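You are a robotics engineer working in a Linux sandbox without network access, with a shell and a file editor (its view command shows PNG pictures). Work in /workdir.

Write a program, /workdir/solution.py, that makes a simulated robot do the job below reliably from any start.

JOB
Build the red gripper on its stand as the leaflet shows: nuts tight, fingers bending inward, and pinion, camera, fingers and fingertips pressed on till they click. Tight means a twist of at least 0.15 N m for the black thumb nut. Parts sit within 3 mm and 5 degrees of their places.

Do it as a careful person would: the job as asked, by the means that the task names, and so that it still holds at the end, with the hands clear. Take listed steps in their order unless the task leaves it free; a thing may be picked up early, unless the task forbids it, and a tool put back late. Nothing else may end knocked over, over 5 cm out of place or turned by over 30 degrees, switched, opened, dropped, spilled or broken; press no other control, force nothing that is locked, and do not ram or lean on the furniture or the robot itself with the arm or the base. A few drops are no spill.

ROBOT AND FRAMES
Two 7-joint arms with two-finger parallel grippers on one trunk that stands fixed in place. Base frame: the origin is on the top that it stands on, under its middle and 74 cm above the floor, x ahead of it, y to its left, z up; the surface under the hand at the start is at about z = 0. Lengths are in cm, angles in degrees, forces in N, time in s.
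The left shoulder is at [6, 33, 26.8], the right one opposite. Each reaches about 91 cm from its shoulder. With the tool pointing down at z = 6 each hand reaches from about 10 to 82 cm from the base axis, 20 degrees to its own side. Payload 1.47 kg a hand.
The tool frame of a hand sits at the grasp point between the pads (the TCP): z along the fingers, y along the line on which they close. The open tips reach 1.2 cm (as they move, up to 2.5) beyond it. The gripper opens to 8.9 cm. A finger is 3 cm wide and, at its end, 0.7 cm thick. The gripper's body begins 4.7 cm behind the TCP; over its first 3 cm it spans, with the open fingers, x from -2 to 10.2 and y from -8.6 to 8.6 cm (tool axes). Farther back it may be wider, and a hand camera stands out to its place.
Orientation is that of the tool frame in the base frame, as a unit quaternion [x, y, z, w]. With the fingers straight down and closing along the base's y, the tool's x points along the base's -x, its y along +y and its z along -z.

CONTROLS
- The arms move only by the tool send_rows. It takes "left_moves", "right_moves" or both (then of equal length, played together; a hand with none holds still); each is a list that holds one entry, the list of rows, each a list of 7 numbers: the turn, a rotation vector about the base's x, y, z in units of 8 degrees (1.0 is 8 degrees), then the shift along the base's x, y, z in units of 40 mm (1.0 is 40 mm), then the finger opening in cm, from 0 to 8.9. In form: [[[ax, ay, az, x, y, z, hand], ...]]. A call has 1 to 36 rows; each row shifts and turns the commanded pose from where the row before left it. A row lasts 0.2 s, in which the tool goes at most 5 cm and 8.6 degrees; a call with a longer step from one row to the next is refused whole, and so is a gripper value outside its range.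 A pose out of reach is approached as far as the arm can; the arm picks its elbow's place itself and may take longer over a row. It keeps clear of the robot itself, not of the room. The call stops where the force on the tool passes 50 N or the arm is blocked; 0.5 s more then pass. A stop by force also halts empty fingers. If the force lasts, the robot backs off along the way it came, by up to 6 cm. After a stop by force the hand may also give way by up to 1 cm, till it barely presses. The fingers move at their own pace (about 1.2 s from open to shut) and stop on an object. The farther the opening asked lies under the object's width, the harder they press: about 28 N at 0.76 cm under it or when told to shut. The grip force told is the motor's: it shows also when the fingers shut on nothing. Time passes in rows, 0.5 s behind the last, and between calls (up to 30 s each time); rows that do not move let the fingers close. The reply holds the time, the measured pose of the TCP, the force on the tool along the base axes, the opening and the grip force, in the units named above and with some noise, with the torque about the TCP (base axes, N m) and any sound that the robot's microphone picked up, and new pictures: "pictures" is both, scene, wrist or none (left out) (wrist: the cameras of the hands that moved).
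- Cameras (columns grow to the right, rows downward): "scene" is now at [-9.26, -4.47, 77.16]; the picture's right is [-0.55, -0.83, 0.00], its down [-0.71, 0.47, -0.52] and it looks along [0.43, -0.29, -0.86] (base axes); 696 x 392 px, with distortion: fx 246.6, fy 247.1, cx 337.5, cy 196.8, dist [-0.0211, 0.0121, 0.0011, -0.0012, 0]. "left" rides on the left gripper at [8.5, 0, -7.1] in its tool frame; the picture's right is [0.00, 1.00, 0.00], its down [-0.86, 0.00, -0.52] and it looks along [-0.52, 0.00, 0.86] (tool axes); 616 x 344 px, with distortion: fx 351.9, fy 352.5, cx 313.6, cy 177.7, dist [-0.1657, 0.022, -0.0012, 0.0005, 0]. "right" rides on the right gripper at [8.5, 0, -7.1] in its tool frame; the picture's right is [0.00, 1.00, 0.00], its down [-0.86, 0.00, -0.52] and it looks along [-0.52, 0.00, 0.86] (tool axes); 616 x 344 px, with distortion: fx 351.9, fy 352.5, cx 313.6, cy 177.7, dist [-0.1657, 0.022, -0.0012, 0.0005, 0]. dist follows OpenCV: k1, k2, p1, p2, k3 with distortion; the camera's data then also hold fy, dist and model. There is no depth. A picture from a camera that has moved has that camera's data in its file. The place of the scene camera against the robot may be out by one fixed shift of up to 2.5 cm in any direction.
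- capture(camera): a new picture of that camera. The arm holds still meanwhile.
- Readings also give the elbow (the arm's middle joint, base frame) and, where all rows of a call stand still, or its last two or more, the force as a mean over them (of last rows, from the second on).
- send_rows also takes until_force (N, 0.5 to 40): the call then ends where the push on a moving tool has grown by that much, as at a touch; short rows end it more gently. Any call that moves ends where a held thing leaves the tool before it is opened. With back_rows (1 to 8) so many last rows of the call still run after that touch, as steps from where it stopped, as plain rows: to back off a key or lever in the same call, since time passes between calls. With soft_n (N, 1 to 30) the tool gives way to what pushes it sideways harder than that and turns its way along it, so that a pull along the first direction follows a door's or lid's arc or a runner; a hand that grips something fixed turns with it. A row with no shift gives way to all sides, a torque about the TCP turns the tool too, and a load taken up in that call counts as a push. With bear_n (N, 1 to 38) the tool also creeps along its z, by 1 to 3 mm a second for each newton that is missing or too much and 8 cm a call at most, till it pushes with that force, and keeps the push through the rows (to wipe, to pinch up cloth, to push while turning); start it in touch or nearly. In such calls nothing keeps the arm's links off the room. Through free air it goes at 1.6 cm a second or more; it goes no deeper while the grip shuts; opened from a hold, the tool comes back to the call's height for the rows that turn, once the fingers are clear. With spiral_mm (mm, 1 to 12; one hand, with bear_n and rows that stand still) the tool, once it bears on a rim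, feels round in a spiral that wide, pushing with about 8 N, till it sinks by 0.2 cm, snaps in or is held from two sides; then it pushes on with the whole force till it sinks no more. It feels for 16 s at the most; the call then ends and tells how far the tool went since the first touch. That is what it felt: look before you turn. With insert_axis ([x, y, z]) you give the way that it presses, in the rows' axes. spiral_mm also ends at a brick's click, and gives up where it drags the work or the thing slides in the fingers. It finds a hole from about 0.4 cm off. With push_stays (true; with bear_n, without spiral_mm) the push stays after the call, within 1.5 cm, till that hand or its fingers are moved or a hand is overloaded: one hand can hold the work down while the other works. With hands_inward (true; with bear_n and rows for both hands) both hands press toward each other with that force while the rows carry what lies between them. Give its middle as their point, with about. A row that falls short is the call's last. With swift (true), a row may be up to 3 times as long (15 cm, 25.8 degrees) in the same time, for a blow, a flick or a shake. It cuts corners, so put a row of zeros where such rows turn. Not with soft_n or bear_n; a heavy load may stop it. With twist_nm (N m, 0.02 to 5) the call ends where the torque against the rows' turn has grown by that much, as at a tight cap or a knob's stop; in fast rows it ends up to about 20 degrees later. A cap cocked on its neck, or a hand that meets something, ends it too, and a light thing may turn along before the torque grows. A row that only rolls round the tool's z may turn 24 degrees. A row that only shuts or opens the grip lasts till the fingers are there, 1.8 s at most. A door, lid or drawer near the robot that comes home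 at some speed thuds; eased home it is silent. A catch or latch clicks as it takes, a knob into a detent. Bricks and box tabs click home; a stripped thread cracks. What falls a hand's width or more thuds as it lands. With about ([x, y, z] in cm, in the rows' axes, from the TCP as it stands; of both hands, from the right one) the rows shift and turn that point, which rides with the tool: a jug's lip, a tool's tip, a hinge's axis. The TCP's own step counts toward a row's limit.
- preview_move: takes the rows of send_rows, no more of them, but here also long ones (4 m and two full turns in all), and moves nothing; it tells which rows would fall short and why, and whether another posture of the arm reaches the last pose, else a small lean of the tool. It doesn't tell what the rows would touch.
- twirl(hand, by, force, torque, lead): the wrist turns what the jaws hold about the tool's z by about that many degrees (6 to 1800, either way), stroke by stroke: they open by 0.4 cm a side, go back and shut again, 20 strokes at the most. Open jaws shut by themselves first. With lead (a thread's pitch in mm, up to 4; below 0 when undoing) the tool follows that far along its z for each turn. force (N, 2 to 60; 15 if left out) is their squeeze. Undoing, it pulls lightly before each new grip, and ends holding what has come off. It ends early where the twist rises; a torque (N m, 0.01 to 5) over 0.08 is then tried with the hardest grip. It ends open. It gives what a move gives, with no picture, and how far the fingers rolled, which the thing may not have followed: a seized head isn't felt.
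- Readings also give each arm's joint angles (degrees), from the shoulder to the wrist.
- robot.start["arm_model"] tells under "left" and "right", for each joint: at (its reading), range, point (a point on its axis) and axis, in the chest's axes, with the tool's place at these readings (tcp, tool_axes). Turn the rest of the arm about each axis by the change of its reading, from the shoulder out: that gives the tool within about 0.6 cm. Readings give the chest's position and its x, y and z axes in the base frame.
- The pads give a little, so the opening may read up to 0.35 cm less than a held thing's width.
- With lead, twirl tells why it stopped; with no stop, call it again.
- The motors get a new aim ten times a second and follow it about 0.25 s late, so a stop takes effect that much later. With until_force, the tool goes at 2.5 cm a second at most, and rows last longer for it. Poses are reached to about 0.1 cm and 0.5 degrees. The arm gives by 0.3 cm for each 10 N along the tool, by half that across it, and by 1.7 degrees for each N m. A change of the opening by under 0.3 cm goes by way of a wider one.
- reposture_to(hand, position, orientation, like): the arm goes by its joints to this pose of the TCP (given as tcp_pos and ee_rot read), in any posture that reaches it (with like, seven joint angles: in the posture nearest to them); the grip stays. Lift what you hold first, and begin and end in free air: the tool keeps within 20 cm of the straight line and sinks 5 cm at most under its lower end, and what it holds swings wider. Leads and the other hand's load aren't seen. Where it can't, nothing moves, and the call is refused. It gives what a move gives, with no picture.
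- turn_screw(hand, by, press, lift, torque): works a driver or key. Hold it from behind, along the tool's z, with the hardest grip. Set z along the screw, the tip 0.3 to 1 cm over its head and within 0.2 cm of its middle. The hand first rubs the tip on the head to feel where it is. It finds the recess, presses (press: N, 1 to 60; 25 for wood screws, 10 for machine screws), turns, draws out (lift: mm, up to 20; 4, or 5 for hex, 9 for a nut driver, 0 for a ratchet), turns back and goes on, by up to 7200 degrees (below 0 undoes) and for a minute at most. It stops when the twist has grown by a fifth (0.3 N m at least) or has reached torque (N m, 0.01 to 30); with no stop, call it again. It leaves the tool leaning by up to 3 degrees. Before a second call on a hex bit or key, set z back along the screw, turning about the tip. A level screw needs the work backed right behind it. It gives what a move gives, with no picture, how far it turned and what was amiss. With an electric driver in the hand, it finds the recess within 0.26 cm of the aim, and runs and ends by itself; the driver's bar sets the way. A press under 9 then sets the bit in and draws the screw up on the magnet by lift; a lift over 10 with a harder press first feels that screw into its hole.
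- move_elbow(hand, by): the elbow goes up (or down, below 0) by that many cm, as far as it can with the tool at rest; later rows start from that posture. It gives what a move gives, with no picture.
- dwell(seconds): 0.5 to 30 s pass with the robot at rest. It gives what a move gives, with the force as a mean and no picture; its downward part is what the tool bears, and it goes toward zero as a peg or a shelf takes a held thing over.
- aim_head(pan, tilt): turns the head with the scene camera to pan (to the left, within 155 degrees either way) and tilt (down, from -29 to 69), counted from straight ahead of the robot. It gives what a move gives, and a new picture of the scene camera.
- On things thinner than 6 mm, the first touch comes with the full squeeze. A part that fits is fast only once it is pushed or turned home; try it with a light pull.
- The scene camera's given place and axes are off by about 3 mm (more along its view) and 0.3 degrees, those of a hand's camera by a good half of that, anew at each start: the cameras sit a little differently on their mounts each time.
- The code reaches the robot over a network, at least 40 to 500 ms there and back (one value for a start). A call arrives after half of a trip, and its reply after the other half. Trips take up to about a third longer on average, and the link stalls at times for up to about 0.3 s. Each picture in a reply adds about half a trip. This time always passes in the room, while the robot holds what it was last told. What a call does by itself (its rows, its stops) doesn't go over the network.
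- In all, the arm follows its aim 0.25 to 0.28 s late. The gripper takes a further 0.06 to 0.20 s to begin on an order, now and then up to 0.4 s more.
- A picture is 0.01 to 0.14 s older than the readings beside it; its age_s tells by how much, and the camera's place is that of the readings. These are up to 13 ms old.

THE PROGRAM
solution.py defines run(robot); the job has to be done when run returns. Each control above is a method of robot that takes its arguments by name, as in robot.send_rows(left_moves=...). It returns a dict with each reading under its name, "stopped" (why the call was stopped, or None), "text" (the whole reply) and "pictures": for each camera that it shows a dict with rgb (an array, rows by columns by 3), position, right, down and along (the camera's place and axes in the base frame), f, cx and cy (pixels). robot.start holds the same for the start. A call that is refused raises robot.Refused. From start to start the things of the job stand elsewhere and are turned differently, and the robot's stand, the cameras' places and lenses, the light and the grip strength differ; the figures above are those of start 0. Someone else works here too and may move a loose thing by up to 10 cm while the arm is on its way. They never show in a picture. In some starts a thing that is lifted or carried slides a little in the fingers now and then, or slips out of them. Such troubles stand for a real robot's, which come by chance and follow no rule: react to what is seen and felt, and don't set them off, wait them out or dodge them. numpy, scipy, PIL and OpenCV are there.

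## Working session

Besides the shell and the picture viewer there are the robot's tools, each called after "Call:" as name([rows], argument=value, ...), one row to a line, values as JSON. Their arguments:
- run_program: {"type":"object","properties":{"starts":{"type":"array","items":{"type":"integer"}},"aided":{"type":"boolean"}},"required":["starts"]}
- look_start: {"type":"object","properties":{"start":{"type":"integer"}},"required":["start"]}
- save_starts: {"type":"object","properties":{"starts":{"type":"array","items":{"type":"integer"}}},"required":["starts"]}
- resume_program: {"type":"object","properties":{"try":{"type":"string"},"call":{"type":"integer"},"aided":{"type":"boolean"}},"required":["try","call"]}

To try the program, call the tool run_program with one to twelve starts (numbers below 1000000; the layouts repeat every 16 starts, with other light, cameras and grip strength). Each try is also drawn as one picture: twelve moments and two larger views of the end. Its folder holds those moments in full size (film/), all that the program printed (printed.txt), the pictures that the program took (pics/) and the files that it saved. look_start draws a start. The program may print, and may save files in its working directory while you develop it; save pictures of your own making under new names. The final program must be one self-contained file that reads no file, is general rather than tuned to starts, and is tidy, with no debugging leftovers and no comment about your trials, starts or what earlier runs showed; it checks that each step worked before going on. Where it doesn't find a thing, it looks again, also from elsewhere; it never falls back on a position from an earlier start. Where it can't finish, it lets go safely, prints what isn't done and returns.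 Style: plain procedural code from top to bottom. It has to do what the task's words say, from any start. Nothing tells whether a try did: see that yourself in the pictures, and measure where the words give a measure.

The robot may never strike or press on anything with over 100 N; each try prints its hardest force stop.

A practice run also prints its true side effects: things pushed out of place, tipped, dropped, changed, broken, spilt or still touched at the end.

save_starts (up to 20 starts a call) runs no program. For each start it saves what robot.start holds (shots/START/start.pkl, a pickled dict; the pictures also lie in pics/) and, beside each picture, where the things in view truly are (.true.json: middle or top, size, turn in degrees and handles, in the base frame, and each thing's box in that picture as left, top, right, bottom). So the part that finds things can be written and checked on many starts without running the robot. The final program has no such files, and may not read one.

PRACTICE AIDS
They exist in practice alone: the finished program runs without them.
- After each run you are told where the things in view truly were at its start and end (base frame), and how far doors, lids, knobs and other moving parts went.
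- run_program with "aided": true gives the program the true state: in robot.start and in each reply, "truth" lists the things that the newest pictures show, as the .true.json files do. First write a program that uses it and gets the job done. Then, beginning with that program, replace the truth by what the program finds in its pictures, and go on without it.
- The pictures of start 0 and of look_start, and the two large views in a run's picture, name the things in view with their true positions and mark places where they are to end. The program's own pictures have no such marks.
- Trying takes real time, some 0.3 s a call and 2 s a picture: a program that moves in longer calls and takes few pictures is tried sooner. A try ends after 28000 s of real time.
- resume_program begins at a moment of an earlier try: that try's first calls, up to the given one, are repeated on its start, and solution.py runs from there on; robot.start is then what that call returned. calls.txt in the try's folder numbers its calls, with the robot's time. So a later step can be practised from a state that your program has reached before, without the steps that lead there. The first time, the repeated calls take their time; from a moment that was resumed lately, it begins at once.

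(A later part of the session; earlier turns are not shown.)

```bash
cd /workdir && cat src/65_work.py
```

```text
# ---------------------------------------------------------------- measuring against the stand

def built_blockers(w, skip=None):
    return [(SHAPES[thing["kind"]]["planes"], thing["pose"]) for thing in w.things if thing.get("built") and thing is not skip]


def shift_built(w, drift):
    """Moves the stand's known place, and all that is on it, to where this arm's camera has it."""
    drift = nudge(drift[:3, 3], turn_between(np.eye(4), drift))
    for thing in [thing for thing in w.things if thing.get("built") or thing.get("perched")]:
        thing["pose"] = drift @ thing["pose"]
        add_thing(w, thing)


def stack_top(w):
    return max(solid["high"][2] for thing in w.things if thing.get("built") for solid in thing["obstacles"])


def look_from(w, stance):
    """A picture from this stance with the fingers wide open, or None if the arm can't get there."""
    hand = stance["hand"]
    if not travel(w, hand, stance["pose"], stance["angles"]):
        return None
    if w.grip[hand] < WIDE:
        set_grip(w, hand, WIDE)
    return dict(look(w, hand), stance=stance)


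def stand_views(w, hand):
    """Pictures of the stand from above, with the wrist rolled to three sides."""
    grips = [dict(pose=w.stand["pose"] @ frame(0, 0, stack_top(w) + 8, yaw) @ DOWN, width=WIDE, cost=0) for yaw in range(0, 360, 30)]
    options = stances(w, hand, grips, rise=0, slack=0)
    rolls = () if not options else (-115, 0, 115) if joints(w, hand)[6] < 0 else (115, 0, -115)
    chosen = [min(options, key=lambda stance: abs(stance["angles"][6] - roll) + 10 * stance["cost"]) for roll in rolls]
    return [view for view in (look_from(w, stance) for stance in chosen) if view]


def calibrate(w, hand, views):
    """Finds how the hand's camera really sits, from its pictures of the stand."""
    place = lambda n, k: inverse(views[k]["told"] @ nudge(n[:3], n[3:6])) @ w.stand["pose"] @ frame(n[6], n[7], 0, n[8])
    numbers, support = fit([(view, STAND, built_blockers(w, w.stand)) for view in views], place, np.zeros(9),
                           [0.1] * 3 + [0.1] * 3 + [0.5, 0.5, 0.5], (12, 8, 5, 3, 2, 1.5, 1.5))
    log("calibrate", hand, len(views), numbers, support, w.stand["pose"][:3, 3])
    if len(views) > 1 and support > 0.4:
        w.correction[hand] = nudge(numbers[:3], numbers[3:6])
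        w.calibrated.add(hand)
        shift_built(w, w.stand["pose"] @ frame(numbers[6], numbers[7], 0, numbers[8]) @ inverse(w.stand["pose"]))


def sight_stand(w, view):
    """Takes the stand's place from this view; False if the view doesn't bear it out."""
    blockers, pose = built_blockers(w, w.stand), w.stand["pose"]
    if w.held:
        blockers.append((SHAPES[w.held["kind"]]["planes"], view["tool"] @ w.held["in_hand"]))
    level = frame(*pose[:2, 3], 0, yaw_of(pose))
    placed = lambda n: level @ nudge(n[:3], n[3:])
    numbers, support = fit([(view, STAND, blockers)], lambda n, k: inverse(view["pose"]) @ placed(n), np.zeros(6),
                           [0.2, 0.2, 0.02, 0.02, 0.02, 0.2], (6, 4, 2, 1.5, 1.5))
    log("  stand", placed(numbers)[:3, 3], numbers, support)
    if support > 0.35:
        shift_built(w, placed(numbers) @ inverse(pose))
    return support > 0.35


def sight_built(w, view, thing, spread, model=None):
    """Fits a part on the stand, with this much play along and about its own axes; returns the numbers and their support."""
    blockers, pose = built_blockers(w, thing), thing["pose"]
    if w.held:
        blockers.append((SHAPES[w.held["kind"]]["planes"], view["tool"] @ w.held["in_hand"]))
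    scene, place = (view, model or SHAPES[thing["kind"]], blockers), lambda n, k: inverse(view["pose"]) @ pose @ frame(*n)
    guesses = [np.array([along, 0, 0, 0.0]) for along in ((0, -0.2, 0.2, -0.4, 0.4) if thing["kind"] in SLIDING else (0,))]
    numbers, support = max((fit([scene], place, guess, spread) for guess in guesses), key=lambda pair: pair[1] - 0.2 * abs(pair[0][0]))
    log("  built", thing["kind"], numbers, support)
    return numbers, support


def sight_load(w, view, spread, guess=np.zeros(6)):
    """Fits the held part; spread tells how far it may have moved along and about the base's axes as the hand has them."""
    pose = view["tool"] @ w.held["in_hand"]
    pivot = frame(*carry(pose, w.held["point"]), np.degrees(np.arctan2(-view["tool"][0, 1], view["tool"][1, 1])))
    placed = lambda n: pivot @ nudge(n[:3], n[3:]) @ inverse(pivot) @ pose
    numbers, support = fit([(view, SHAPES[w.held["kind"]], built_blockers(w))], lambda n, k: inverse(view["pose"]) @ placed(n),
                           guess, spread, (9, 6, 4, 3, 2, 1.5, 1.5))
    return inverse(view["tool"]) @ placed(numbers), numbers, support


def fix_load(w, view):
    """Notes exactly where the part is between the fingers, if this view shows it."""
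    in_hand, _, support = sight_load(w, view, [0.3, 0.1, 1e-4, 1e-4, 1e-4, 1e-4 if w.held["kind"] in ROUND else 2])
    log("  load", w.held["kind"], _, support)
    if support > 0.28:
        w.held.update(in_hand=in_hand, fixed=True)


def load_moved(w, view, step):
    """Whether the held part has slid or turned in the fingers; if so, notes how it lies in them now."""
    if not w.held["fixed"]:
        fix_load(w, view)
    numbers, support = sight_load(w, view, [0.3, 1e-3, 1e-3, 1e-3, 1e-3, 1e-3])[1:]
    log("  load", w.held["kind"], numbers, support)
    slid = abs(numbers[0]) > 0.22 + 0.05 * step["slides"]
    if not slid and support > 0.32:
        return False
    pitches = np.arange(-48, 49, 4 if w.held["width"] > 4.5 else 12)
    fits = [sight_load(w, view, [0.3, 1e-3, 0.15, 1e-3, 5, 1e-3], np.array([along, 0, up, 0, pitch, 0]))
            for along, up, pitch in product((0, -0.5, 0.5), (0, -0.5), pitches)]
    in_hand, numbers, best = max(fits, key=lambda found: found[2] - 0.001 * abs(found[1][4]) - 0.05 * norm(found[1][:3]))
    log("SLID", slid, numbers, best)
    if not slid and best < max(0.35, support + 0.15 + 0.05 * step["slides"]):
        return False
    w.held.update(in_hand=in_hand, slid=w.held["slid"] + 1)
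    step["slides"] += 1
    return True


# ---------------------------------------------------------------- picking up and setting down

def holding(w):
    """Whether a part is still between the fingers; where one has slipped out, notes the place."""
    if w.held and opening_of(w, w.held["hand"]) < w.held["opening"] - 0.4:
        log("LOST", w.held["kind"], tool(w, w.held["hand"])[:3, 3])
        kind, start, end = w.held["kind"], w.held["origin"], tool(w, w.held["hand"])[:3, 3]
        w.hints += [(kind, place * [1, 1, 0]) for place in np.linspace(end, start, 1 + int(norm((end - start)[:2]) / 9 + 0.5))[::-1]]
        w.dropped.add(kind)
        w.missing.append(kind)
        w.held, w.looked = None, []
    return w.held is not None


def open_for(w, stance):
    opening = min(WIDE, stance["width"] + stance["slack"] + 2 * np.clip(stance["room"] - 0.25, 0, 0.6))
    if not -0.4 < w.grip[stance["hand"]] - opening < 0.1:
        set_grip(w, stance["hand"], opening)


def hover(w, stance):
    hand = stance["hand"]
    use_arm(w, hand)
    if hand not in w.calibrated or len(w.before) < 2:
        views = stand_views(w, hand)
        w.before = views if len(w.before) < 2 else w.before
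        if hand not in w.calibrated:
            calibrate(w, hand, views)
    if not step_clear(w, hand, stance["width"] + 2):
        step_out(w, hand)
    open_for(w, stance)
    return travel(w, hand, stance["top"], stance["top_angles"])


def descend(w, stance, beyond=0.0, force=5):
    """Down along the stance's way in, till it is there or touches something; returns how far short it has stopped."""
    hand, top = stance["hand"], stance["top"]
    if norm(w.aim[hand][:3, 3] - top[:3, 3]) > 0.7 or norm(turn_between(w.aim[hand], top)) > 4:
        glide(w, hand, top)
    distances = [*np.linspace(stance["rise"], 0.9, int(min(stance["rise"] * 2, 26)))[1:], 0.5, 0.25, 0.08, 0]
    distances += list(np.arange(-0.1, -beyond, -0.1))
    play(w, hand, [backed(stance["pose"], distance, stance["plumb"]) for distance in distances], until_force=force)
    log("  down", bool(w.read["stopped"]), tool(w, hand)[:3, 3] - stance["pose"][:3, 3])
    return norm((tool(w, hand) - stance["pose"])[:3, 3])


def withdraw(w, stance):
    """Back along the stance's way in, from where the hand is."""
    hand = stance["hand"]
    left = max(1.0, norm(stance["top"][:3, 3] - w.aim[hand][:3, 3]))
    play(w, hand, [backed(w.aim[hand], share * left, stance["plumb"]) for share in eased(left, 1.6)])


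def grasp(w, thing, stance, home):
    """From above the part: goes down, grips it and, unless it is home already, lifts it. False if it isn't in the hand then."""
    hand, width, kind = stance["hand"], stance["width"], thing["kind"]
    open_for(w, stance)
    if descend(w, stance) < 0.45:
        opening = w.grip[hand]
        set_grip(w, hand, max(0, width - 1.5))
        log("  grip", opening_of(w, hand), w.read[hand + "_grasp_force"], w.read[hand + "_wrist_force"])
        if -0.45 < opening_of(w, hand) - width < 0.3:
            view = look(w, hand)
            moved, point = view["tool"] @ inverse(stance["pose"]), carry(thing["pose"], stance["point"])
            gripped = frame(*carry(moved, point)[:2], 0, yaw_of(moved)) @ frame(*-point[:2]) @ thing["pose"]
            w.held = dict(kind=kind, hand=hand, width=width, opening=opening_of(w, hand), point=stance["point"], origin=point,
                          in_hand=inverse(view["tool"]) @ gripped, fixed=False, slid=0)
            fix_load(w, view)
            forget(w, thing)
        else:
            set_grip(w, hand, opening)
    if w.held and home:
        w.held["home"] = stance
        return True
    if w.held and on_stand(w, thing):
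        glide(w, hand, raised(w.aim[hand], stance["rise"]), 0.5, until_force=15)
        if not holding(w) or not w.read["stopped"]:
            return holding(w)
        set_grip(w, hand, opening)
        w.held = None
    if not w.held:
        w.shunned.append((hand, stance["top_angles"]))
        if thing.get("perched"):
            lose(w, thing)
    withdraw(w, stance)
    return holding(w)


def let_go(w, stance):
    hand = stance["hand"]
    set_grip(w, hand, w.held["opening"] + np.clip(0.45 + 2 * (stance["room"] - 0.1), 0.55, 1.1))
    w.held = None
    withdraw(w, stance)


def free_spots(w, hand):
    """Places on the bench with much room around them that are handy for this arm."""
    cells = GRID[::4, ::4].reshape(-1, 3)
    room = cv2.distanceTransform(np.uint8(w.ground < 0), cv2.DIST_L2, 5)[::4, ::4].ravel() / 2 + 2
    for height in (0.5, 9):
        room = np.minimum(room, gaps(np.c_[cells + [0, 0, height], np.zeros(len(cells))][:, None], surroundings(w), 11.0))
    far = {side: norm(cells[:, :2] - SHOULDERS[side]) for side in OTHER}
    score = (room - 0.05 * norm(cells - w.stand["pose"][:3, 3]) - 0.3 * np.maximum(0, np.abs(far[hand] - 42) - 14)
             - 0.05 * np.maximum(0, far[OTHER[hand]] - 60) - 99 * ~on_bench(w, cells, 8))
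    for _ in range(6):
        spot = cells[score.argmax()]
        if room[score.argmax()] > 0.5 * np.ptp(SHAPES[w.held["kind"]]["corners"], axis=0).max() + 1.5:
            yield spot, score.max()
        score[norm(cells - spot) < 8] = -999


def set_down(w, step):
    """Puts the held part on the bench, as upright as may be, where it is easy to take again.

    A part that has to tip as it is let go is looked for afresh."""
    hand, kind, in_hand = w.held["hand"], w.held["kind"], w.held["in_hand"]
    way = setting(kind, in_hand, w.held["width"]) or setting(kind, in_hand, w.held["width"], 1.5)
    if way is None:
        return False
    rest, grip = way[:2]
    places = [(frame(*spot[:2], 0, yaw) @ frame(*-middle_of(kind, rest)[:2]), score)
              for spot, score in free_spots(w, hand) for yaw in range(0, 360, 30)]
    options = stances(w, hand, [dict(pose=place @ grip, width=w.held["width"], cost=-score / 2, part=place @ rest)
                                for place, score in places], plumb=0.9)[:16:2]
    for stance in options:
        again = plan_pick(w, step, dict(kind=kind, pose=stance["part"]))
        stance["total"] = stance["cost"] + (again["total"] if again else 99)
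        if again and (again["direct"] or again["tilt"] < tilt_of(rest) - 30):
            stance["total"] -= 20
            break
    for stance in sorted(options, key=lambda stance: stance.get("total", 99))[:4]:
        log("set down", kind, stance["part"][:3, 3], tilt_of(rest), way[2], stance["angles"], stance["cost"], stance.get("total"))
        if holding(w) and travel(w, hand, stance["top"], stance["top_angles"]) and holding(w):
            if load_moved(w, look(w, hand), step):
                return set_down(w, step)
            if descend(w, stance, 0.45) < 1.2 and holding(w):
                let_go(w, stance)
                step["moves"] += 1
                part = add_thing(w, dict(kind=kind, pose=stance["part"], score=1.3, scores={kind: 1.3}, merit=0.9, sharpness=0))
                if way[2] > tilt_of(rest) + 5:
                    w.dropped.add(kind)
                    lose(w, part)
                return True
            withdraw(w, stance)
    return False


def doubt(thing):
    thing.update(score=thing["score"] - 0.3, merit=thing["merit"] - 0.5)


def lies_home(step, thing):
    """Whether a dropped part has fallen into its own place."""
    if not thing.get("perched") or thing["kind"] != step["kind"] or "base" not in step:
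        return False
    offset = inverse(goal_of(step)) @ thing["pose"]
    return (tilt_of(offset) < 7 and norm(offset[:2, 3]) < 0.25 and offset[2, 3] < step["depth"] - 0.2
            and abs(wrap(yaw_of(offset), period_of(step["kind"]))) < 6)


def sight_perched(w, view, thing):
    """Corrects the place of a dropped part by a view from above it; False if the view doesn't bear it out."""
    sight_stand(w, view)
    pose, support = fit_standing([view], SHAPES[thing["kind"]], thing["pose"], built_blockers(w), (0.15, 0.15, 1), (5, 3, 2, 1.5))
    log("  perched", (pose - thing["pose"])[:2, 3], support)
    if support > 0.35:
        thing["pose"] = pose
        add_thing(w, thing)
    return support > 0.25


def pick_up(w, step, thing, stance):
    """Looks at the part from above it and takes it in about this stance; returns the exact one, or None if that failed."""
    hand, kind = stance["hand"], thing["kind"]
    log("fetch", kind, hand, thing["pose"][:2, 3], tilt_of(thing["pose"]), thing["score"], stance["key"], stance["angles"], stance["direct"], stance["total"], stance["room"])
    if not hover(w, stance):
        return None
    view = look(w, hand)
    if thing.get("perched") and not sight_perched(w, view, thing):
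        w.shunned.append((hand, stance["top_angles"]))
        lose(w, thing)
        return None
    seen = [thing] if thing.get("perched") else [part for part in notice(w, view) if part["kind"] == kind and apart(part, thing) < 1.5]
< truncated lines 301-305 >
...d.append((hand, stance["top_angles"]))
        return None
    exact = plan_pick(w, step, seen[0], stance)
    if exact and exact["total"] < stance["total"] + 4 and np.abs(exact["top_angles"] - joints(w, hand)).max() < 35:
        return exact if grasp(w, seen[0], exact, exact["direct"] and lies_home(step, seen[0])) else None
    if norm(seen[0]["pose"] - thing["pose"]).max() < 0.2:
        w.shunned.append((hand, stance["top_angles"]))
    return None


def push_out(w, thing, stance):
    hand = stance["hand"]
    log("push", thing["kind"], hand, thing["pose"][:2, 3], stance["shove"], stance["pose"][:3, 2], stance["angles"], stance["room"])
    if hover(w, stance):
        set_grip(w, hand, 0)
        if descend(w, stance) < 0.45:
            glide(w, hand, nudge(stance["shove"]) @ stance["pose"], 0.4, until_force=5)
            log("  pushed", tool(w, hand)[:3, 3] - stance["pose"][:3, 3], w.read["stopped"])
            thing["pose"] = nudge(0.93 * (tool(w, hand) - stance["pose"])[:3, 3] * [1, 1, 0]) @ thing["pose"]
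            add_thing(w, thing).update(merit=0.9, sharpness=0)
        w.shunned.append((hand, stance["top_angles"]))
        withdraw(w, stance)


def make_room(w, step, thing):
    """For a part that can't be gripped where it lies: pushes it out, or puts a neighbour aside. False if neither would help."""
    things, distance = w.things, lambda other: norm(other["pose"][:2, 3] - thing["pose"][:2, 3])
    near = sorted([other for other in loose_things(w) if other["kind"] in PINCHES and 0 < distance(other) < 14], key=distance)
    for count in range(len(near) + 1):
        w.things = [other for other in things if all(other is not gone for gone in near[:count])]
        stance = count and plan_pick(w, step, thing) or plan_push(w, step, thing)
        w.things = things
        if stance and not count:
            push_out(w, thing, stance)
            return True
        if stance:
            errand = dict(kind=near[count - 1]["kind"], costs={tier: {} for tier in range(len(TIERS))}, moves=0, slides=0)
            stance = plan_pick(w, errand, near[count - 1])
            if stance and pick_up(w, errand, near[count - 1], stance):
                set_down(w, errand)
            return stance is not None
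    return False


def fetch(w, step):
    """Finds a part for this step and takes it in a grip with which it can be put in."""
    kind, tried = step["kind"], np.zeros((0, 2))
    for _ in range(50):
        if w.missing or not candidates(w, kind):
            look_for(w, w.missing.pop() if w.missing else kind)
        if not candidates(w, kind) and w.favoured != kind:
            think_again(w, kind)
        if w.held or step["moves"] > 12 or not candidates(w, kind):
            return False
        thing = candidates(w, kind)[0]
        if kind in w.dropped and not thing.get("inspected") and (thing.get("perched") or kind in END_MARKS or tilt_of(thing["pose"]) > 8):
            inspect(w, step, thing)
            continue
        stance, tried = plan_pick(w, step, thing), np.vstack([tried, thing["pose"][:2, 3]])
        stubborn = (norm(tried - tried[-1]) < 1.5).sum() % 4 == 0
        if (stubborn or not stance) and thing["sharpness"] > 11 and thing["score"] > 0.95 and make_room(w, step, thing):
            continue
        if not stance:
            log("no pick", kind, thing["pose"][:2, 3])
            doubt(thing)
            continue
        stance = pick_up(w, step, thing, stance)
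        if stance and (stance["direct"] or not set_down(w, step)) and holding(w):
            return True
    return False


# ---------------------------------------------------------------- putting in

def seat_for(w, step, pose):
    """The tool's pose when the held part is in its place, with the part turned as little as may be from this pose."""
    goal = goal_of(step)
    turn = yaw_of(pose) - yaw_of(goal)
    return goal @ frame(yaw=turn - wrap(turn, period_of(step["kind"]))) @ inverse(w.held["in_hand"])


def bring(w, step):
    """Carries the held part to above its place; returns the stance, or None."""
    hand, kind = w.held["hand"], step["kind"]
    yaws = range(0, 360, 15 if kind in ROUND else 180 if kind in TWO_WAY else 360)
    grips = [dict(pose=goal_of(step) @ frame(z=0.15, yaw=yaw) @ inverse(w.held["in_hand"]), width=w.held["width"]) for yaw in yaws]
    for grip in grips:
        eye = (grip["pose"] @ MOUNT)[:2, 3]
        grip["cost"] = -(w.stand["pose"][:2, 3] - grip["pose"][:2, 3]) @ (grip["pose"][:2, 3] - eye) / 150
    rise = stack_top(w) + 2.5 - goal_of(step)[2, 3]
    for stance in (stances(w, hand, grips, rise=rise, slack=0.7) or stances(w, hand, grips, rise=rise, slack=0.3))[:4]:
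        log("bring", stance["top"][:3, 3], stance["angles"], stance["cost"], stance["room"])
        if travel(w, hand, stance["top"], stance["top_angles"]):
            return stance
        if not holding(w):
            return None
    for costs in step["costs"].values() if not w.held["slid"] else ():
        costs.update({key: cost + 8 for key, cost in costs.items() if key[0] == hand})
    return None


def sight_seat(w, step, bases=()):
    """The tool's pose with the held part in its place, from one picture of both; None if the part has slid or slipped out."""
    if not holding(w):
        return None
    view = look(w, w.held["hand"])
    sight_stand(w, view)
    for base in bases:
        spread = [0.12, 0.08, 1e-4, 1e-4 if base["kind"] in ("servo", "pinion") else 0.3]
        numbers, support = sight_built(w, view, base, spread, GUIDES.get(base["kind"]))
        if support > 0.35:
            base["pose"] = base["pose"] @ frame(*numbers)
    return None if load_moved(w, view, step) else seat_for(w, step, view["tool"] @ w.held["in_hand"])


def line_up(w, step):
    """Sets the held part just over its place; returns the tool's pose for that place, or None."""
    seat = sight_seat(w, step, [base for base in (step["base"], step.get("beside")) if base and base is not w.stand])
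    if seat is None:
        return None
    hand, goal = w.held["hand"], raised(seat, step["depth"] + 0.5)
    if not jump(w, hand, goal, postures(w, hand, goal, seed=joints(w, hand))[0][0]):
        glide(w, hand, goal, 1.0, until_force=5)
    return sight_seat(w, step)


def sink(w, step, seat, height, force):
    """From this height over the seat straight down, slowly at the rim and the bottom, till the push has grown by force.

    Returns how high over the seat the part has stopped."""
    hand, heights = w.held["hand"], [height, height]
    while heights[-1] > -0.3 - force / 25 and len(heights) < 36:
        at_rim = heights[-1] > step["depth"] - 0.25
        heights.append(heights[-1] - (0.05 if at_rim and force < 3 else 0.1 if at_rim or heights[-1] < 0.9 else 0.4))
    play(w, hand, [raised(seat, height) for height in heights], until_force=force)
    log("  sink", force, tool(w, hand)[:3, 3] - seat[:3, 3], w.read[hand + "_wrist_force"], w.read[hand + "_torque"], bool(w.read["stopped"]), w.heard)
    return tool(w, hand)[2, 3] - seat[2, 3]


def push_on(w, step, left, force):
    """Goes on down from where the part is, this high over its seat, with more force."""
    return sink(w, step, raised(tool(w, w.held["hand"]), -left), left, force)


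def lower_in(w, step, seat):
    """Lowers the held part into its place, feeling for the way in; returns how high over the seat it has stopped."""
    hand, depth, kind = w.held["hand"], step["depth"], step["kind"]
    if kind == "slider":
        for aside in (0, -0.04, 0.04, 0, -0.08, 0.08, -0.12, 0.12):
            left = sink(w, step, nudge(aside * goal_of(step)[:3, 1]) @ seat, depth + 0.25, 2)
            if left < depth - 0.2 or not holding(w):
                return push_on(w, step, left, 6) if left > 0.2 and holding(w) else left
    left = sink(w, step, seat, depth + 0.4, 4)
    if left > step["slack"] and holding(w) and "snap" not in w.heard:
        play(w, hand, [w.aim[hand]] * 2, bear_n=10, spiral_mm=3, insert_axis=[0, 0, -1])
        left = tool(w, hand)[2, 3] - seat[2, 3]
        log("  spiral", tool(w, hand)[:3, 3] - seat[:3, 3], w.heard, extra(w.read)[0])
    if kind in CLICKING and left <= step["slack"] and holding(w) and "snap" not in w.heard:
        left = push_on(w, step, left, 12)
    return left


def insert(w, step):
    """Lines the held part up and lowers it into its place. False if it has slid or slipped out, or won't go in."""
    for _ in range(2):
        seat = line_up(w, step)
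        if seat is None:
            return False
        hand, w.heard = w.held["hand"], ""
        left = lower_in(w, step, seat)
        if left <= step["slack"] or "snap" in w.heard or not holding(w):
            return holding(w)
        if load_moved(w, look(w, hand), step):
            pose = tool(w, hand) @ w.held["in_hand"]
            return tilt_of(pose) < 4 and norm((pose - goal_of(step))[:3, 3]) < step["slack"]
        glide(w, hand, raised(w.aim[hand], step["depth"] + 2.5 - left), 1.0)
    return False


def push_home(w, step):
    """Pushes a part that has fallen into its place the rest of the way; False if it won't go."""
    hand = w.held["hand"]
    left = (tool(w, hand) - seat_for(w, step, tool(w, hand) @ w.held["in_hand"]))[2, 3]
    left = push_on(w, step, max(left, 0), 12 if step["kind"] in CLICKING else 4)
    return (left <= step["slack"] or "snap" in w.heard) and holding(w)


def on_axis(in_hand):
    """Whether a roll of the wrist would turn the held part about its own axis."""
    return norm(in_hand[:2, 3]) < 0.18 and norm(in_hand[:2, 2]) < 0.05


def screw_on(w, hand):
    """Turns the nut till it is tight; False if the twist never rose that far."""
    for _ in range(8):
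        reply = order(w, "twirl", hand=hand, by=1800, force=15, torque=NUT_TORQUE, lead=0.8)
        log("  twirl", tool(w, hand)[:3, 3], extra(reply))
        w.aim[hand], w.grip[hand], reason = tool(w, hand), opening_of(w, hand), reply["stopped"] or ""
        if "torque asked" in reason or any(float(twist) > 0.85 * NUT_TORQUE for twist in re.findall(r"([\d.]+) N m", reason)):
            return True
    return False


def astray(w, step, pose):
    """The shift along the rails by which a part at this pose lies off its place."""
    rails = w.stand["pose"][:3, 0]
    return rails * (rails @ (pose - place_of(step))[:3, 3])


def slide_home(w, step):
    """Slides the held part, with the slider that it is fixed to, along the rails to its place."""
    hand = w.held["hand"]
    off = lambda: astray(w, step, tool(w, hand) @ w.held["in_hand"])
    for _ in range(4):
        log("  astray", off(), w.read[hand + "_wrist_force"])
        if norm(off()) < 0.08:
            break
        glide(w, hand, nudge(-off()) @ w.aim[hand], 0.1, until_force=10)
    shift, base = off() - astray(w, step, goal_of(step)), step["base"]
    while base["kind"] in SLIDING:
        base["pose"] = nudge(shift) @ base["pose"]
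        base = add_thing(w, base)["base"]


def press_home(w, step, hand):
    """Presses on the top of a mounted part with the shut fingers."""
    corners = SHAPES[step["kind"]]["corners"]
    top = carry(step["pose"], corners[corners[:, 2] > corners[:, 2].max() - 0.01].mean(0))
    grips = [dict(pose=frame(*top, yaw) @ DOWN @ nudge(turn=(0, lean, 0)) @ frame(1.4 * np.sign(lean), 0, -tip_reach(0)),
                  width=0, cost=abs(lean) / 5) for yaw in range(0, 360, 30) for lean in (0, 15, -15)]
    for stance in stances(w, hand, grips, step, rise=4, slack=0)[:3]:
        set_grip(w, hand, 0)
        if travel(w, hand, stance["top"], stance["top_angles"]):
            descend(w, stance, 0.85, 20)
            log("  pressed", w.heard)
            withdraw(w, stance)
            return


def seated(w, step, hand):
    """Whether a picture shows the part in its place; notes exactly where it is."""
    view = look(w, hand)
    step.update(pose=goal_of(step), built=True)
    add_thing(w, step)
    sight_stand(w, view)
    numbers, support = sight_built(w, view, step, [0.1, 0.1, 1e-4, 1e-4 if step["kind"] in ROUND else 1])
    if support > 0.4:
        step["pose"] = step["pose"] @ frame(*numbers)
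    return support > (0.5 if step["kind"] in ("deck", "slider", "cover") else 0.25)


def take_again(w, step, stance, held):
    """Takes hold of a part on the stand again, in the grip that brought it; False if the hand can't get there."""
    hand = stance["hand"]
    shift = nudge((step["pose"] - stance["pose"] @ held["in_hand"])[:3, 3] * [1, 1, 0])
    stance.update(pose=shift @ stance["pose"], top=shift @ stance["top"])
    open_for(w, stance)
    if not travel(w, hand, stance["top"], stance["top_angles"]):
        return False
    if descend(w, stance) > 0.6:
        withdraw(w, stance)
        return False
    set_grip(w, hand, max(0, held["width"] - 1.5))
    lies = inverse(tool(w, hand)) @ step["pose"]
    w.held = dict(held, in_hand=nudge((lies - held["in_hand"])[:3, 3] * [1, 0, 1]) @ held["in_hand"])
    return True


def fasten(w, step, stance):
    """Tightens or presses home the part that the hand has put in, lets go and looks at it; False if it had to come off."""
    hand, kind, held = stance["hand"], step["kind"], w.held
    tight = kind == "nut" and screw_on(w, hand)
    if kind in SLIDING[1:] and "snap" in w.heard:
        slide_home(w, step)
    let_go(w, stance)
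    in_place = seated(w, step, hand)
    if kind in CLICKING and "snap" not in w.heard:
        press_home(w, step, hand)
        in_place = seated(w, step, hand)
    for _ in range(3):
        if kind == "fingertip" and in_place and norm(astray(w, step, step["pose"])) > 0.17 and take_again(w, step, stance, held):
            log("  again")
            slide_home(w, step)
            let_go(w, stance)
            in_place = seated(w, step, hand)
    step["fast"] = tight if kind == "nut" else "snap" in w.heard if kind in CLICKING else in_place
    log("  fastened", step["fast"], in_place)
    if step["fast"] or in_place or step["removals"] > 1 or not take_again(w, step, stance, held):
        return True
    step.update(built=False, removals=step["removals"] + 1)
    forget(w, step)
    return False


def mount(w, step):
    """Does one step of the leaflet, over again where the part slides, slips out or won't go in."""
    for _ in range(14):
        if not holding(w) and not fetch(w, step):
            return False
        slid, home = w.held["slid"], w.held.pop("home", None)
        stance = home or bring(w, step)
        if stance and (push_home(w, step) if home else insert(w, step)) and fasten(w, step, stance):
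            return True
        if stance and norm((tool(w, stance["hand"]) - stance["top"])[:2, 3]) < 2:
            withdraw(w, dict(stance, top=raised(stance["top"], 2)))
        if holding(w) and slid < w.held["slid"] < 3 and (step["kind"] != "nut" or on_axis(w.held["in_hand"])):
            continue
        if holding(w) and not set_down(w, step) and holding(w):
            return False
    return False
```

```bash
cd /workdir && cat src/90_run.py && grep -n "def goal_of" -A12 src/*.py && grep -n "def place_of" -A8 src/*.py && grep -n "def order" -B1 -A25 src/45_move.py && grep -n NUT_TORQUE src/*.py
```

```text
# ---------------------------------------------------------------- the job

def new_world(robot):
    w = SimpleNamespace(robot=robot, read=dict(robot.start), arm_model=robot.start["arm_model"],
                        chest=np.array(robot.start["chest position"]), fixed=[obstacle(solid) for solid in trunk_solids()],
                        things=[], clutter=[], ground=np.zeros(GRID.shape[:2], np.int8), stripe=np.inf, stand=None,
                        held=None, busy=None, favoured=None, rest={}, calibrated=set(), correction={hand: np.eye(4) for hand in OTHER},
                        grip={hand: WIDE for hand in OTHER}, offsets={hand: [np.zeros(3)] for hand in OTHER}, heard="",
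                        before=[], hints=[], looked=[], refuted=[], shunned=[], tipped=set(), dropped=set(), missing=[])
    w.aim = {hand: tool(w, hand) for hand in OTHER}
    return w


def look_over_bench(w):
    find_bench(w)
    cells = bench_cells(w)
    w.clutter = [obstacle(box(-300, 300, w.bounds[1, 1] - 38, 400, 0, 27), w.bench)]
    views = list(sweep(w, 33, cells[carry(inverse(w.bench), cells)[:, 1] < w.bounds[1, 1] - 12]))
    learn_bench(w, views)
    find_leaflets(w, views)
    pose = find_stand(w, views)
    if pose is None:
        return False
    w.stand = add_thing(w, dict(kind="stand", pose=pose, built=True))
    for view in views:
        notice(w, view)
    return True


def build(w, steps):
    """Takes the leaflet's steps in their order, as far as they work."""
    for step in steps:
        if not step.get("built"):
            checkpoint(w, steps, [other is step for other in steps].index(True))
            w.before, w.looked, w.shunned, w.heard, w.favoured = [], [], [], "", None
            try:
                done = mount(w, step)
            except w.robot.Refused as refusal:
                print("The robot refused a move:", refusal)
                done = False
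            if not done:
                return
            wanted = [other for other in steps if other["kind"] == step["kind"] and not other.get("built")]
            if len(candidates(w, step["kind"])) >= len(wanted):
                w.hints = [(kind, place) for kind, place in w.hints if kind != step["kind"]]


def stand_back(w, steps):
    """Puts down what a hand may still hold and takes the arm away from the work."""
    if holding(w) and not set_down(w, next(step for step in steps if not step.get("built"))) and holding(w):
        hand = w.held["hand"]
        glide(w, hand, raised(w.aim[hand], -w.aim[hand][2, 3]), until_force=5)
        set_grip(w, hand, w.held["opening"] + 1)
        glide(w, hand, raised(w.aim[hand], 10))
        w.held = None
    if w.busy:
        park(w, w.busy)


def report(steps):
    missing = [step["kind"] for step in steps if not step.get("built")]
    loose = [step["kind"] for step in steps if step.get("built") and not step.get("fast")]
    if missing:
        print("Not done: these parts are not on the stand:", ", ".join(missing))
    if loose:
        print("Not done: these parts may not be tight, clicked in or fully down:", ", ".join(loose))
    if not missing and not loose:
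        print("The gripper is built.")


def run(robot):
    w = new_world(robot)
    if not look_over_bench(w):
        print("Not done: the gripper's stand wasn't found, so nothing was built.")
        return
    steps = leaflet_steps(w.stand)
    build(w, steps)
    stand_back(w, steps)
    report(steps)
src/60_grasp.py:277:def goal_of(step):
src/60_grasp.py-278-    """Where the part belongs; a slider midway between its rail and the pinion."""
src/60_grasp.py-279-    base = step["base"]["pose"]
src/60_grasp.py-280-    aside = carry(inverse(base), step["beside"]["pose"][:3, 3])[1] / 2 if "beside" in step else 0
src/60_grasp.py-281-    return base @ frame(y=aside) @ step["offset"]
src/60_grasp.py-282-
src/60_grasp.py-283-
src/60_grasp.py-284-def place_of(step):
src/60_grasp.py-285-    """Where the leaflet has the part, counted from the stand alone."""
src/60_grasp.py-286-    return place_of(step["base"]) @ step["offset"] if "base" in step else step["pose"]
src/60_grasp.py-287-
src/60_grasp.py-288-
src/60_grasp.py-289-def leaflet_steps(stand):
src/60_grasp.py:284:def place_of(step):
src/60_grasp.py-285-    """Where the leaflet has the part, counted from the stand alone."""
src/60_grasp.py-286-    return place_of(step["base"]) @ step["offset"] if "base" in step else step["pose"]
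src/60_grasp.py-287-
src/60_grasp.py-288-
src/60_grasp.py-289-def leaflet_steps(stand):
src/60_grasp.py-290-    """The leaflet's steps: each part, what it goes onto and where, and how far it slides on."""
src/60_grasp.py-291-    def step(kind, base, offset, depth, **more):
src/60_grasp.py-292-        slack = 0.8 if kind == "nut" else 0.55 * depth if kind in CLICKING else 0.35
2-
3:def order(w, name, **arguments):
4-    reply = getattr(w.robot, name)(**arguments)
5-    w.read.update(reply)
6-    w.heard += "".join(line for line in reply["text"].splitlines() if line.startswith("heard"))
7-    return reply
8-
9-
10-def offset_of(w, hand):
11-    """How far the tool's place as its camera tells it lies from its reading."""
12-    return np.median(w.offsets[hand], axis=0)
13-
14-
15-def tool(w, hand):
16-    pose = np.eye(4)
17-    pose[:3, :3] = Rotation.from_quat(w.read[hand + "_ee_rot"]).as_matrix()
18-    pose[:3, 3] = w.read[hand + "_tcp_pos"] + offset_of(w, hand)
19-    return pose
20-
21-
22-def joints(w, hand):
23-    return np.array(w.read[hand + "_joint angles"], float)
24-
25-
26-def opening_of(w, hand):
27-    return w.read[hand + "_gripper_width"]
28-
src/20_models.py:3:NUT_TORQUE = 0.22
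src/65_work.py:500:        reply = order(w, "twirl", hand=hand, by=1800, force=15, torque=NUT_TORQUE, lead=0.8)
src/65_work.py:503:        if "torque asked" in reason or any(float(twist) > 0.85 * NUT_TORQUE for twist in re.findall(r"([\d.]+) N m", reason)):
```

```bash
cd /workdir && grep -h "twirl" runs/031_start213/log.txt | cut -c1-420; grep -n "twirl" runs/031_start213/calls.txt | cut -c1-200
```

```text
664 #312   twirl [35.85  18.103 11.917] ((fingers rolled: 1140.0 strokes: 7) {'stopped': None, 'fingers rolled': 1140.0, 'strokes': 7})
724 #313   twirl [35.81  18.143 11.777] ((fingers rolled: 900.0 strokes: 6) {'stopped': None, 'fingers rolled': 900.0, 'strokes': 6})
748 #314 STOP twirl the twist at the wrist rose to the torque asked for
748 #314   twirl [35.82  18.123 11.737] ((fingers rolled: 134.0 strokes: 3 stopped: the twist at the wrist rose to the torque asked for) {'stopped': 'the twist at the wrist rose to the torque asked for', 'fingers rolled': 134.0, 'strokes': 3})
854 #340   twirl [27.071  9.478 12.444] ((fingers rolled: 1170.0 strokes: 7) {'stopped': None, 'fingers rolled': 1170.0, 'strokes': 7})
930 #341 STOP twirl the twist at the wrist rose to the torque asked for
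930 #341   twirl [27.111  9.528 12.154] ((fingers rolled: 1006.0 strokes: 8 stopped: the twist at the wrist rose to the torque asked for) {'stopped': 'the twist at the wrist rose to the torque asked for', 'fingers rolled': 1006.0, 'strokes': 8})
1038 #367   twirl [31.491 22.63  11.982] ((fingers rolled: 1090.0 strokes: 7) {'stopped': None, 'fingers rolled': 1090.0, 'strokes': 7})
1108 #368   twirl [31.481 22.58  11.582] ((fingers rolled: 1060.0 strokes: 7) {'stopped': None, 'fingers rolled': 1060.0, 'strokes': 7})
1173 #369   twirl [31.441 22.61  11.472] ((fingers rolled: 599.0 strokes: 6) {'stopped': None, 'fingers rolled': 599.0, 'strokes': 6})
1236 #370   twirl [31.531 22.57  11.182] ((fingers rolled: 443.0 strokes: 9) {'stopped': None, 'fingers rolled': 443.0, 'strokes': 9})
1300 #371 STOP twirl the twist at the wrist rose to the torque asked for
1300 #371   twirl [31.521 22.61  11.032] ((fingers rolled: 419.0 strokes: 8 stopped: the twist at the wrist rose to the torque asked for) {'stopped': 'the twist at the wrist rose to the torque asked for', 'fingers rolled': 419.0, 'strokes': 8})
1426 #408   twirl [22.714 13.879 11.859] ((fingers rolled: 1170.0 strokes: 7) {'stopped': None, 'fingers rolled': 1170.0, 'strokes': 7})
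1486 #409   twirl [22.694 13.959 11.659] ((fingers rolled: 890.0 strokes: 6) {'stopped': None, 'fingers rolled': 890.0, 'strokes': 6})
1553 #410   twirl [22.714 13.879 11.519] ((fingers rolled: 300.0 strokes: 8) {'stopped': None, 'fingers rolled': 300.0, 'strokes': 8})
1637 #411   twirl [22.674 13.829 11.079] ((fingers rolled: 700.0 strokes: 10) {'stopped': None, 'fingers rolled': 700.0, 'strokes': 10})
1723 #412   twirl [22.764 13.849 10.969] ((fingers rolled: 520.0 strokes: 11) {'stopped': None, 'fingers rolled': 520.0, 'strokes': 11})
1789 #413   twirl [22.704 13.849 10.889] ((fingers rolled: 971.0 strokes: 7) {'stopped': None, 'fingers rolled': 971.0, 'strokes': 7})
1854 #414   twirl [22.724 13.869 10.859] ((fingers rolled: 409.0 strokes: 8) {'stopped': None, 'fingers rolled': 409.0, 'strokes': 8})
1929 #415   twirl [22.754 13.849 10.879] ((fingers rolled: 496.0 strokes: 9) {'stopped': None, 'fingers rolled': 496.0, 'strokes': 9})
312:312 663.9 s twirl
313:313 723.8 s twirl
314:314 747.5 s twirl
340:340 853.8 s twirl
341:341 930.5 s twirl
367:367 1038.5 s twirl
368:368 1108.5 s twirl
369:369 1172.9 s twirl
370:370 1236.2 s twirl
371:371 1300.4 s twirl
408:408 1425.8 s twirl
409:409 1485.5 s twirl
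410:410 1553.2 s twirl
411:411 1637.0 s twirl
412:412 1723.2 s twirl
413:413 1789.1 s twirl
414:414 1854.0 s twirl
415:415 1929.3 s twirl
```

```bash
cd /workdir && cp -r src /tmp/src_v11 && cat src/45_move.py | sed -n 28,93p; cat src/20_models.py | head -50; grep -n "" runs/031_start213/texts.txt | sed -n '1,5p' | cut -c1-300; grep -n "#409" -A25 runs/031_start213/texts.txt | cut -c1-300 | head -60
```

```text
def raised(pose, height):
    return frame(z=height) @ pose


def between(start, end, share):
    pose = nudge(turn=share * turn_between(start, end)) @ start
    pose[:3, 3] = start[:3, 3] + share * (end[:3, 3] - start[:3, 3])
    return pose


def play(w, hand, poses, **options):
    """Sends one row for each of these poses of the tool, and keeps track of the pose that the robot then aims at."""
    legs = list(zip([w.aim[hand], *poses], poses))
    rows = np.array([[*turn_between(a, b) / 8, *(b[:3, 3] - a[:3, 3]) / 4, w.grip[hand]] for a, b in legs])
    reply = order(w, "send_rows", **{hand + "_moves": [rows.tolist()]}, **options)
    w.aim[hand] = tool(w, hand) if reply["stopped"] or "out of reach" in reply["text"] or "bear_n" in options else poses[-1]
    if "row's line" in (reply["stopped"] or ""):
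        passed = [between(a, b, share) for a, b in legs for share in np.linspace(0, 1, 12)]
        w.aim[hand] = min(passed, key=lambda pose: norm(pose[:3, 3] - tool(w, hand)[:3, 3]))
    return reply


def eased(length, pace):
    """Shares of a way, for rows that go at most pace cm each and that ease in and out."""
    count = int(np.clip(np.ceil(length / pace * 1.6), 2, 30))
    return (1 - np.cos(np.linspace(0, np.pi, count + 1)[1:])) / 2


def glide(w, hand, goal, pace=2.0, **options):
    start = w.aim[hand]
    length = max(norm(goal[:3, 3] - start[:3, 3]), norm(turn_between(start, goal)) / 2.5)
    return play(w, hand, [between(start, goal, share) for share in eased(length, pace)], **options)


def set_grip(w, hand, opening):
    w.grip[hand] = float(np.clip(opening, 0, WIDE))
    return play(w, hand, [w.aim[hand]])


def jump(w, hand, pose, angles):
    """One move by the joints; False if the robot refuses it or stops short."""
    try:
        reply = order(w, "reposture_to", hand=hand, position=list(map(float, pose[:3, 3] - offset_of(w, hand))),
                      orientation=list(map(float, Rotation.from_matrix(pose[:3, :3]).as_quat())),
                      like=list(map(float, angles)))
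    except w.robot.Refused:
        return False
    w.aim[hand] = tool(w, hand) if reply["stopped"] else pose
    return not reply["stopped"]


def look(w, hand):
    view = make_view(order(w, "capture", camera=hand)["pictures"][hand], w.correction[hand])
    view.update(hand=hand, tool=view["told"] @ inverse(MOUNT),
                blockers=[(finger_solids(opening_of(w, hand)), inverse(MOUNT @ w.correction[hand]))])
    w.offsets[hand].append(view["tool"][:3, 3] - w.read[hand + "_tcp_pos"])
    return view


def overview(w, picture):
    """A picture of the head's camera, with the arms that stand in its way as balls."""
    arms = [[*arm_balls(w, hand, joints(w, hand))[1][0], [*carry(tool(w, hand), [2, 0, -7]), 11], [*SHOULDERS[hand], 27, 9]]
            for hand in OTHER]
    return dict(make_view(picture, np.eye(4)), arms=np.vstack(arms))
# ---------------------------------------------------------------- the kit, measured in cm

NUT_TORQUE = 0.22
STUDS = [(-6.2, 3.1), (6.2, 3.1), (-6.2, -3.1), (6.2, -3.1)]
HOUSING_TOP, DECK_BOTTOM, DECK_FLOOR, COVER_BOTTOM, COVER_TOP, STUD_TOP = 3.77, 5.97, 6.57, 7.57, 8.37, 9.55


def eared_plate(z0, z1):
    ear = np.array([[4.6, -2.5], [5.7, -3.9], [6.6, -3.9], [7, -3.5], [7, 3.5], [6.6, 3.9], [5.7, 3.9], [4.6, 2.5]])
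    return [box(-4.65, 4.65, -2.5, 2.5, z0, z1), prism(ear, z0, z1), prism(-ear, z0, z1)]


def ring(radius, z):
    return loop(circle(radius, corners=12), z)


def tube(radius, height, bore):
    return shape([prism(circle(radius), 0, height)], [loop(circle(bore, corners=12), z) for z in (0, height)])


POCKET_RIMS = [rectangle(-3.07, 1.07, -1.17, 1.17), rectangle(2.93, 4.27, -1.77, 1.77)]
STAND = shape(
    [box(-8.45, 8.45, -5.47, 5.47, 0, 0.72), prism(circle(3.13), 0.72, 1.37)] + eared_plate(2.0, HOUSING_TOP)
    + [prism(circle(0.24, x, y, 12), HOUSING_TOP, STUD_TOP) for x, y in STUDS]
    + [prism(circle(0.39, x, y, 12), 0.72, 1.04) for x in (-7.7, 7.7) for y in (-4.7, 4.7)],
    [loop(outline, HOUSING_TOP) for outline in POCKET_RIMS], 0.25)
POCKETS = [faces(prism(outline, HOUSING_TOP - 1.4, HOUSING_TOP)) for outline in POCKET_RIMS]
LEAFLET = shape([prism(rectangle(-21.3, 21.3, 0, 19), 0, 27, rectangle(-21.3, 21.3, 14.5, 14.8))], spacing=1.0)
SHAPES = {
    "driver": shape([box(-0.58, 0.58, -1.68, 1.68, 0, 3.16)],
                    [loop(rectangle(-0.58, 0.58, -1.68, 1.68), z) for z in (0.47, 2.23)]),
    "servo": shape([box(-1.98, 1.98, -1.08, 1.08, 0, 3.36), prism(circle(0.3, 1, 0, 12), 3.36, 5.0)],
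                   [loop(rectangle(-1.98, 1.98, -1.08, 1.08), z) for z in (0.66, 2.56)]),
    "sleeve": tube(0.69, 2.19, 0.33),
    "deck": shape(eared_plate(0, 0.6) + [prism(circle(0.73, x, y, 20), 0.6, 1.58) for x, y in STUDS]
                  + [prism(side * rectangle(-5.2, 5.2, 2.17, 2.5), 0.6, 1.56) for side in (1, -1)],
                  [loop(circle(0.3, x, y, 12), z) for x, y in STUDS for z in (0, 1.58)]
                  + [loop(circle(0.49, corners=16), z) for z in (0, 0.6)], 0.25),
    "pinion": tube(0.96, 0.86, 0.32),
    "slider": shape([box(-1.0, 0.9, -2.1, 0.8, 0, 0.86), box(0.85, 5.5, -2.1, -0.96, 0, 0.86),
                     box(-0.59, 0.59, -0.59, 0.59, 0.86, 3.02)]),
    "cover": shape(eared_plate(0, 0.79) + [prism(circle(0.39, corners=16), 0.79, 1.43)],
                   [loop(circle(0.31, x, y, 12), z) for x, y in STUDS for z in (0, 0.79)]
                   + [loop(side * rectangle(2.35, 4.65, -0.7, 0.7), z) for side in (1, -1) for z in (0, 0.79)], 0.25),
    "nut": shape([prism(circle(0.56), 0, 0.81), prism(circle(1.0), 0.81, 1.96)],
                 [loop(circle(0.33, corners=12), z) for z in (0, 1.96)]),
    "camera": shape([prism(circle(1.07), 0, 1.32), prism(circle(1.07), 1.32, 1.53, circle(0.93))],
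                    [loop(circle(0.57, corners=20), 1.53), loop(circle(0.38, corners=12), 1.53)]),
    "finger": shape([box(-1.08, 1.08, -1.08, 1.08, 0, 1.77),
                     prism(rectangle(-1.08, 0.96, -1.08, 1.08), 1.77, 4.37, rectangle(0.54, 1.67, -0.85, 0.85)),
1:1 aim_head {'pan': 60, 'tilt': 62} time: 1.5 | left_tcp_pos: [37.92, 54.91, 38.81] | left_ee_rot: [0.0, 1.0, 0.0, 0.0] | left_wrist_force: [0.1, 0.1, -0.3] | left_torque: [0.01, -0.01, 0.02] | left_gripper_width: 8.9 | left_grasp_force: 0.0 | left_joint angles: [-45.5, -16.7, 9.0, 107.6, 2.6, 89.0
2:2 aim_head {'pan': -60, 'tilt': 62} time: 4.0 | left_tcp_pos: [37.92, 54.9, 38.81] | left_ee_rot: [0.0, 1.0, 0.0, 0.0] | left_wrist_force: [-1.0, 0.1, -1.0] | left_torque: [0.01, -0.01, 0.0] | left_gripper_width: 8.9 | left_grasp_force: 0.1 | left_joint angles: [-45.5, -16.7, 9.0, 107.6, 2.6, 89.0
3:3 aim_head {'pan': 0, 'tilt': 62} time: 5.9 | left_tcp_pos: [37.92, 54.9, 38.81] | left_ee_rot: [0.0, 1.0, 0.0, 0.0] | left_wrist_force: [0.1, -0.3, -0.5] | left_torque: [0.04, 0.04, -0.01] | left_gripper_width: 8.9 | left_grasp_force: 0.0 | left_joint angles: [-45.5, -16.8, 9.0, 107.6, 2.6, 89.0,
4:4 reposture_to {'hand': 'right'} time: 12.0 | left_tcp_pos: [37.92, 54.9, 38.8] | left_ee_rot: [0.0, 1.0, 0.0, 0.0] | left_wrist_force: [-0.4, 0.2, -0.1] | left_torque: [0.03, 0.01, -0.01] | left_gripper_width: 8.9 | left_grasp_force: 0.0 | left_joint angles: [-45.5, -16.7, 9.0, 107.6, 2.6, 89.0, 
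5:5 reposture_to {'hand': 'left'} time: 13.7 | left_tcp_pos: [37.16, 50.98, 32.96] | left_ee_rot: [0.568, 0.808, 0.091, -0.128] | left_wrist_force: [-0.2, -0.7, -0.2] | left_torque: [-0.02, -0.01, 0.01] | left_gripper_width: 8.9 | left_grasp_force: 0.1 | left_joint angles: [-19.5, -24.4, 0.9, 125.6,
```

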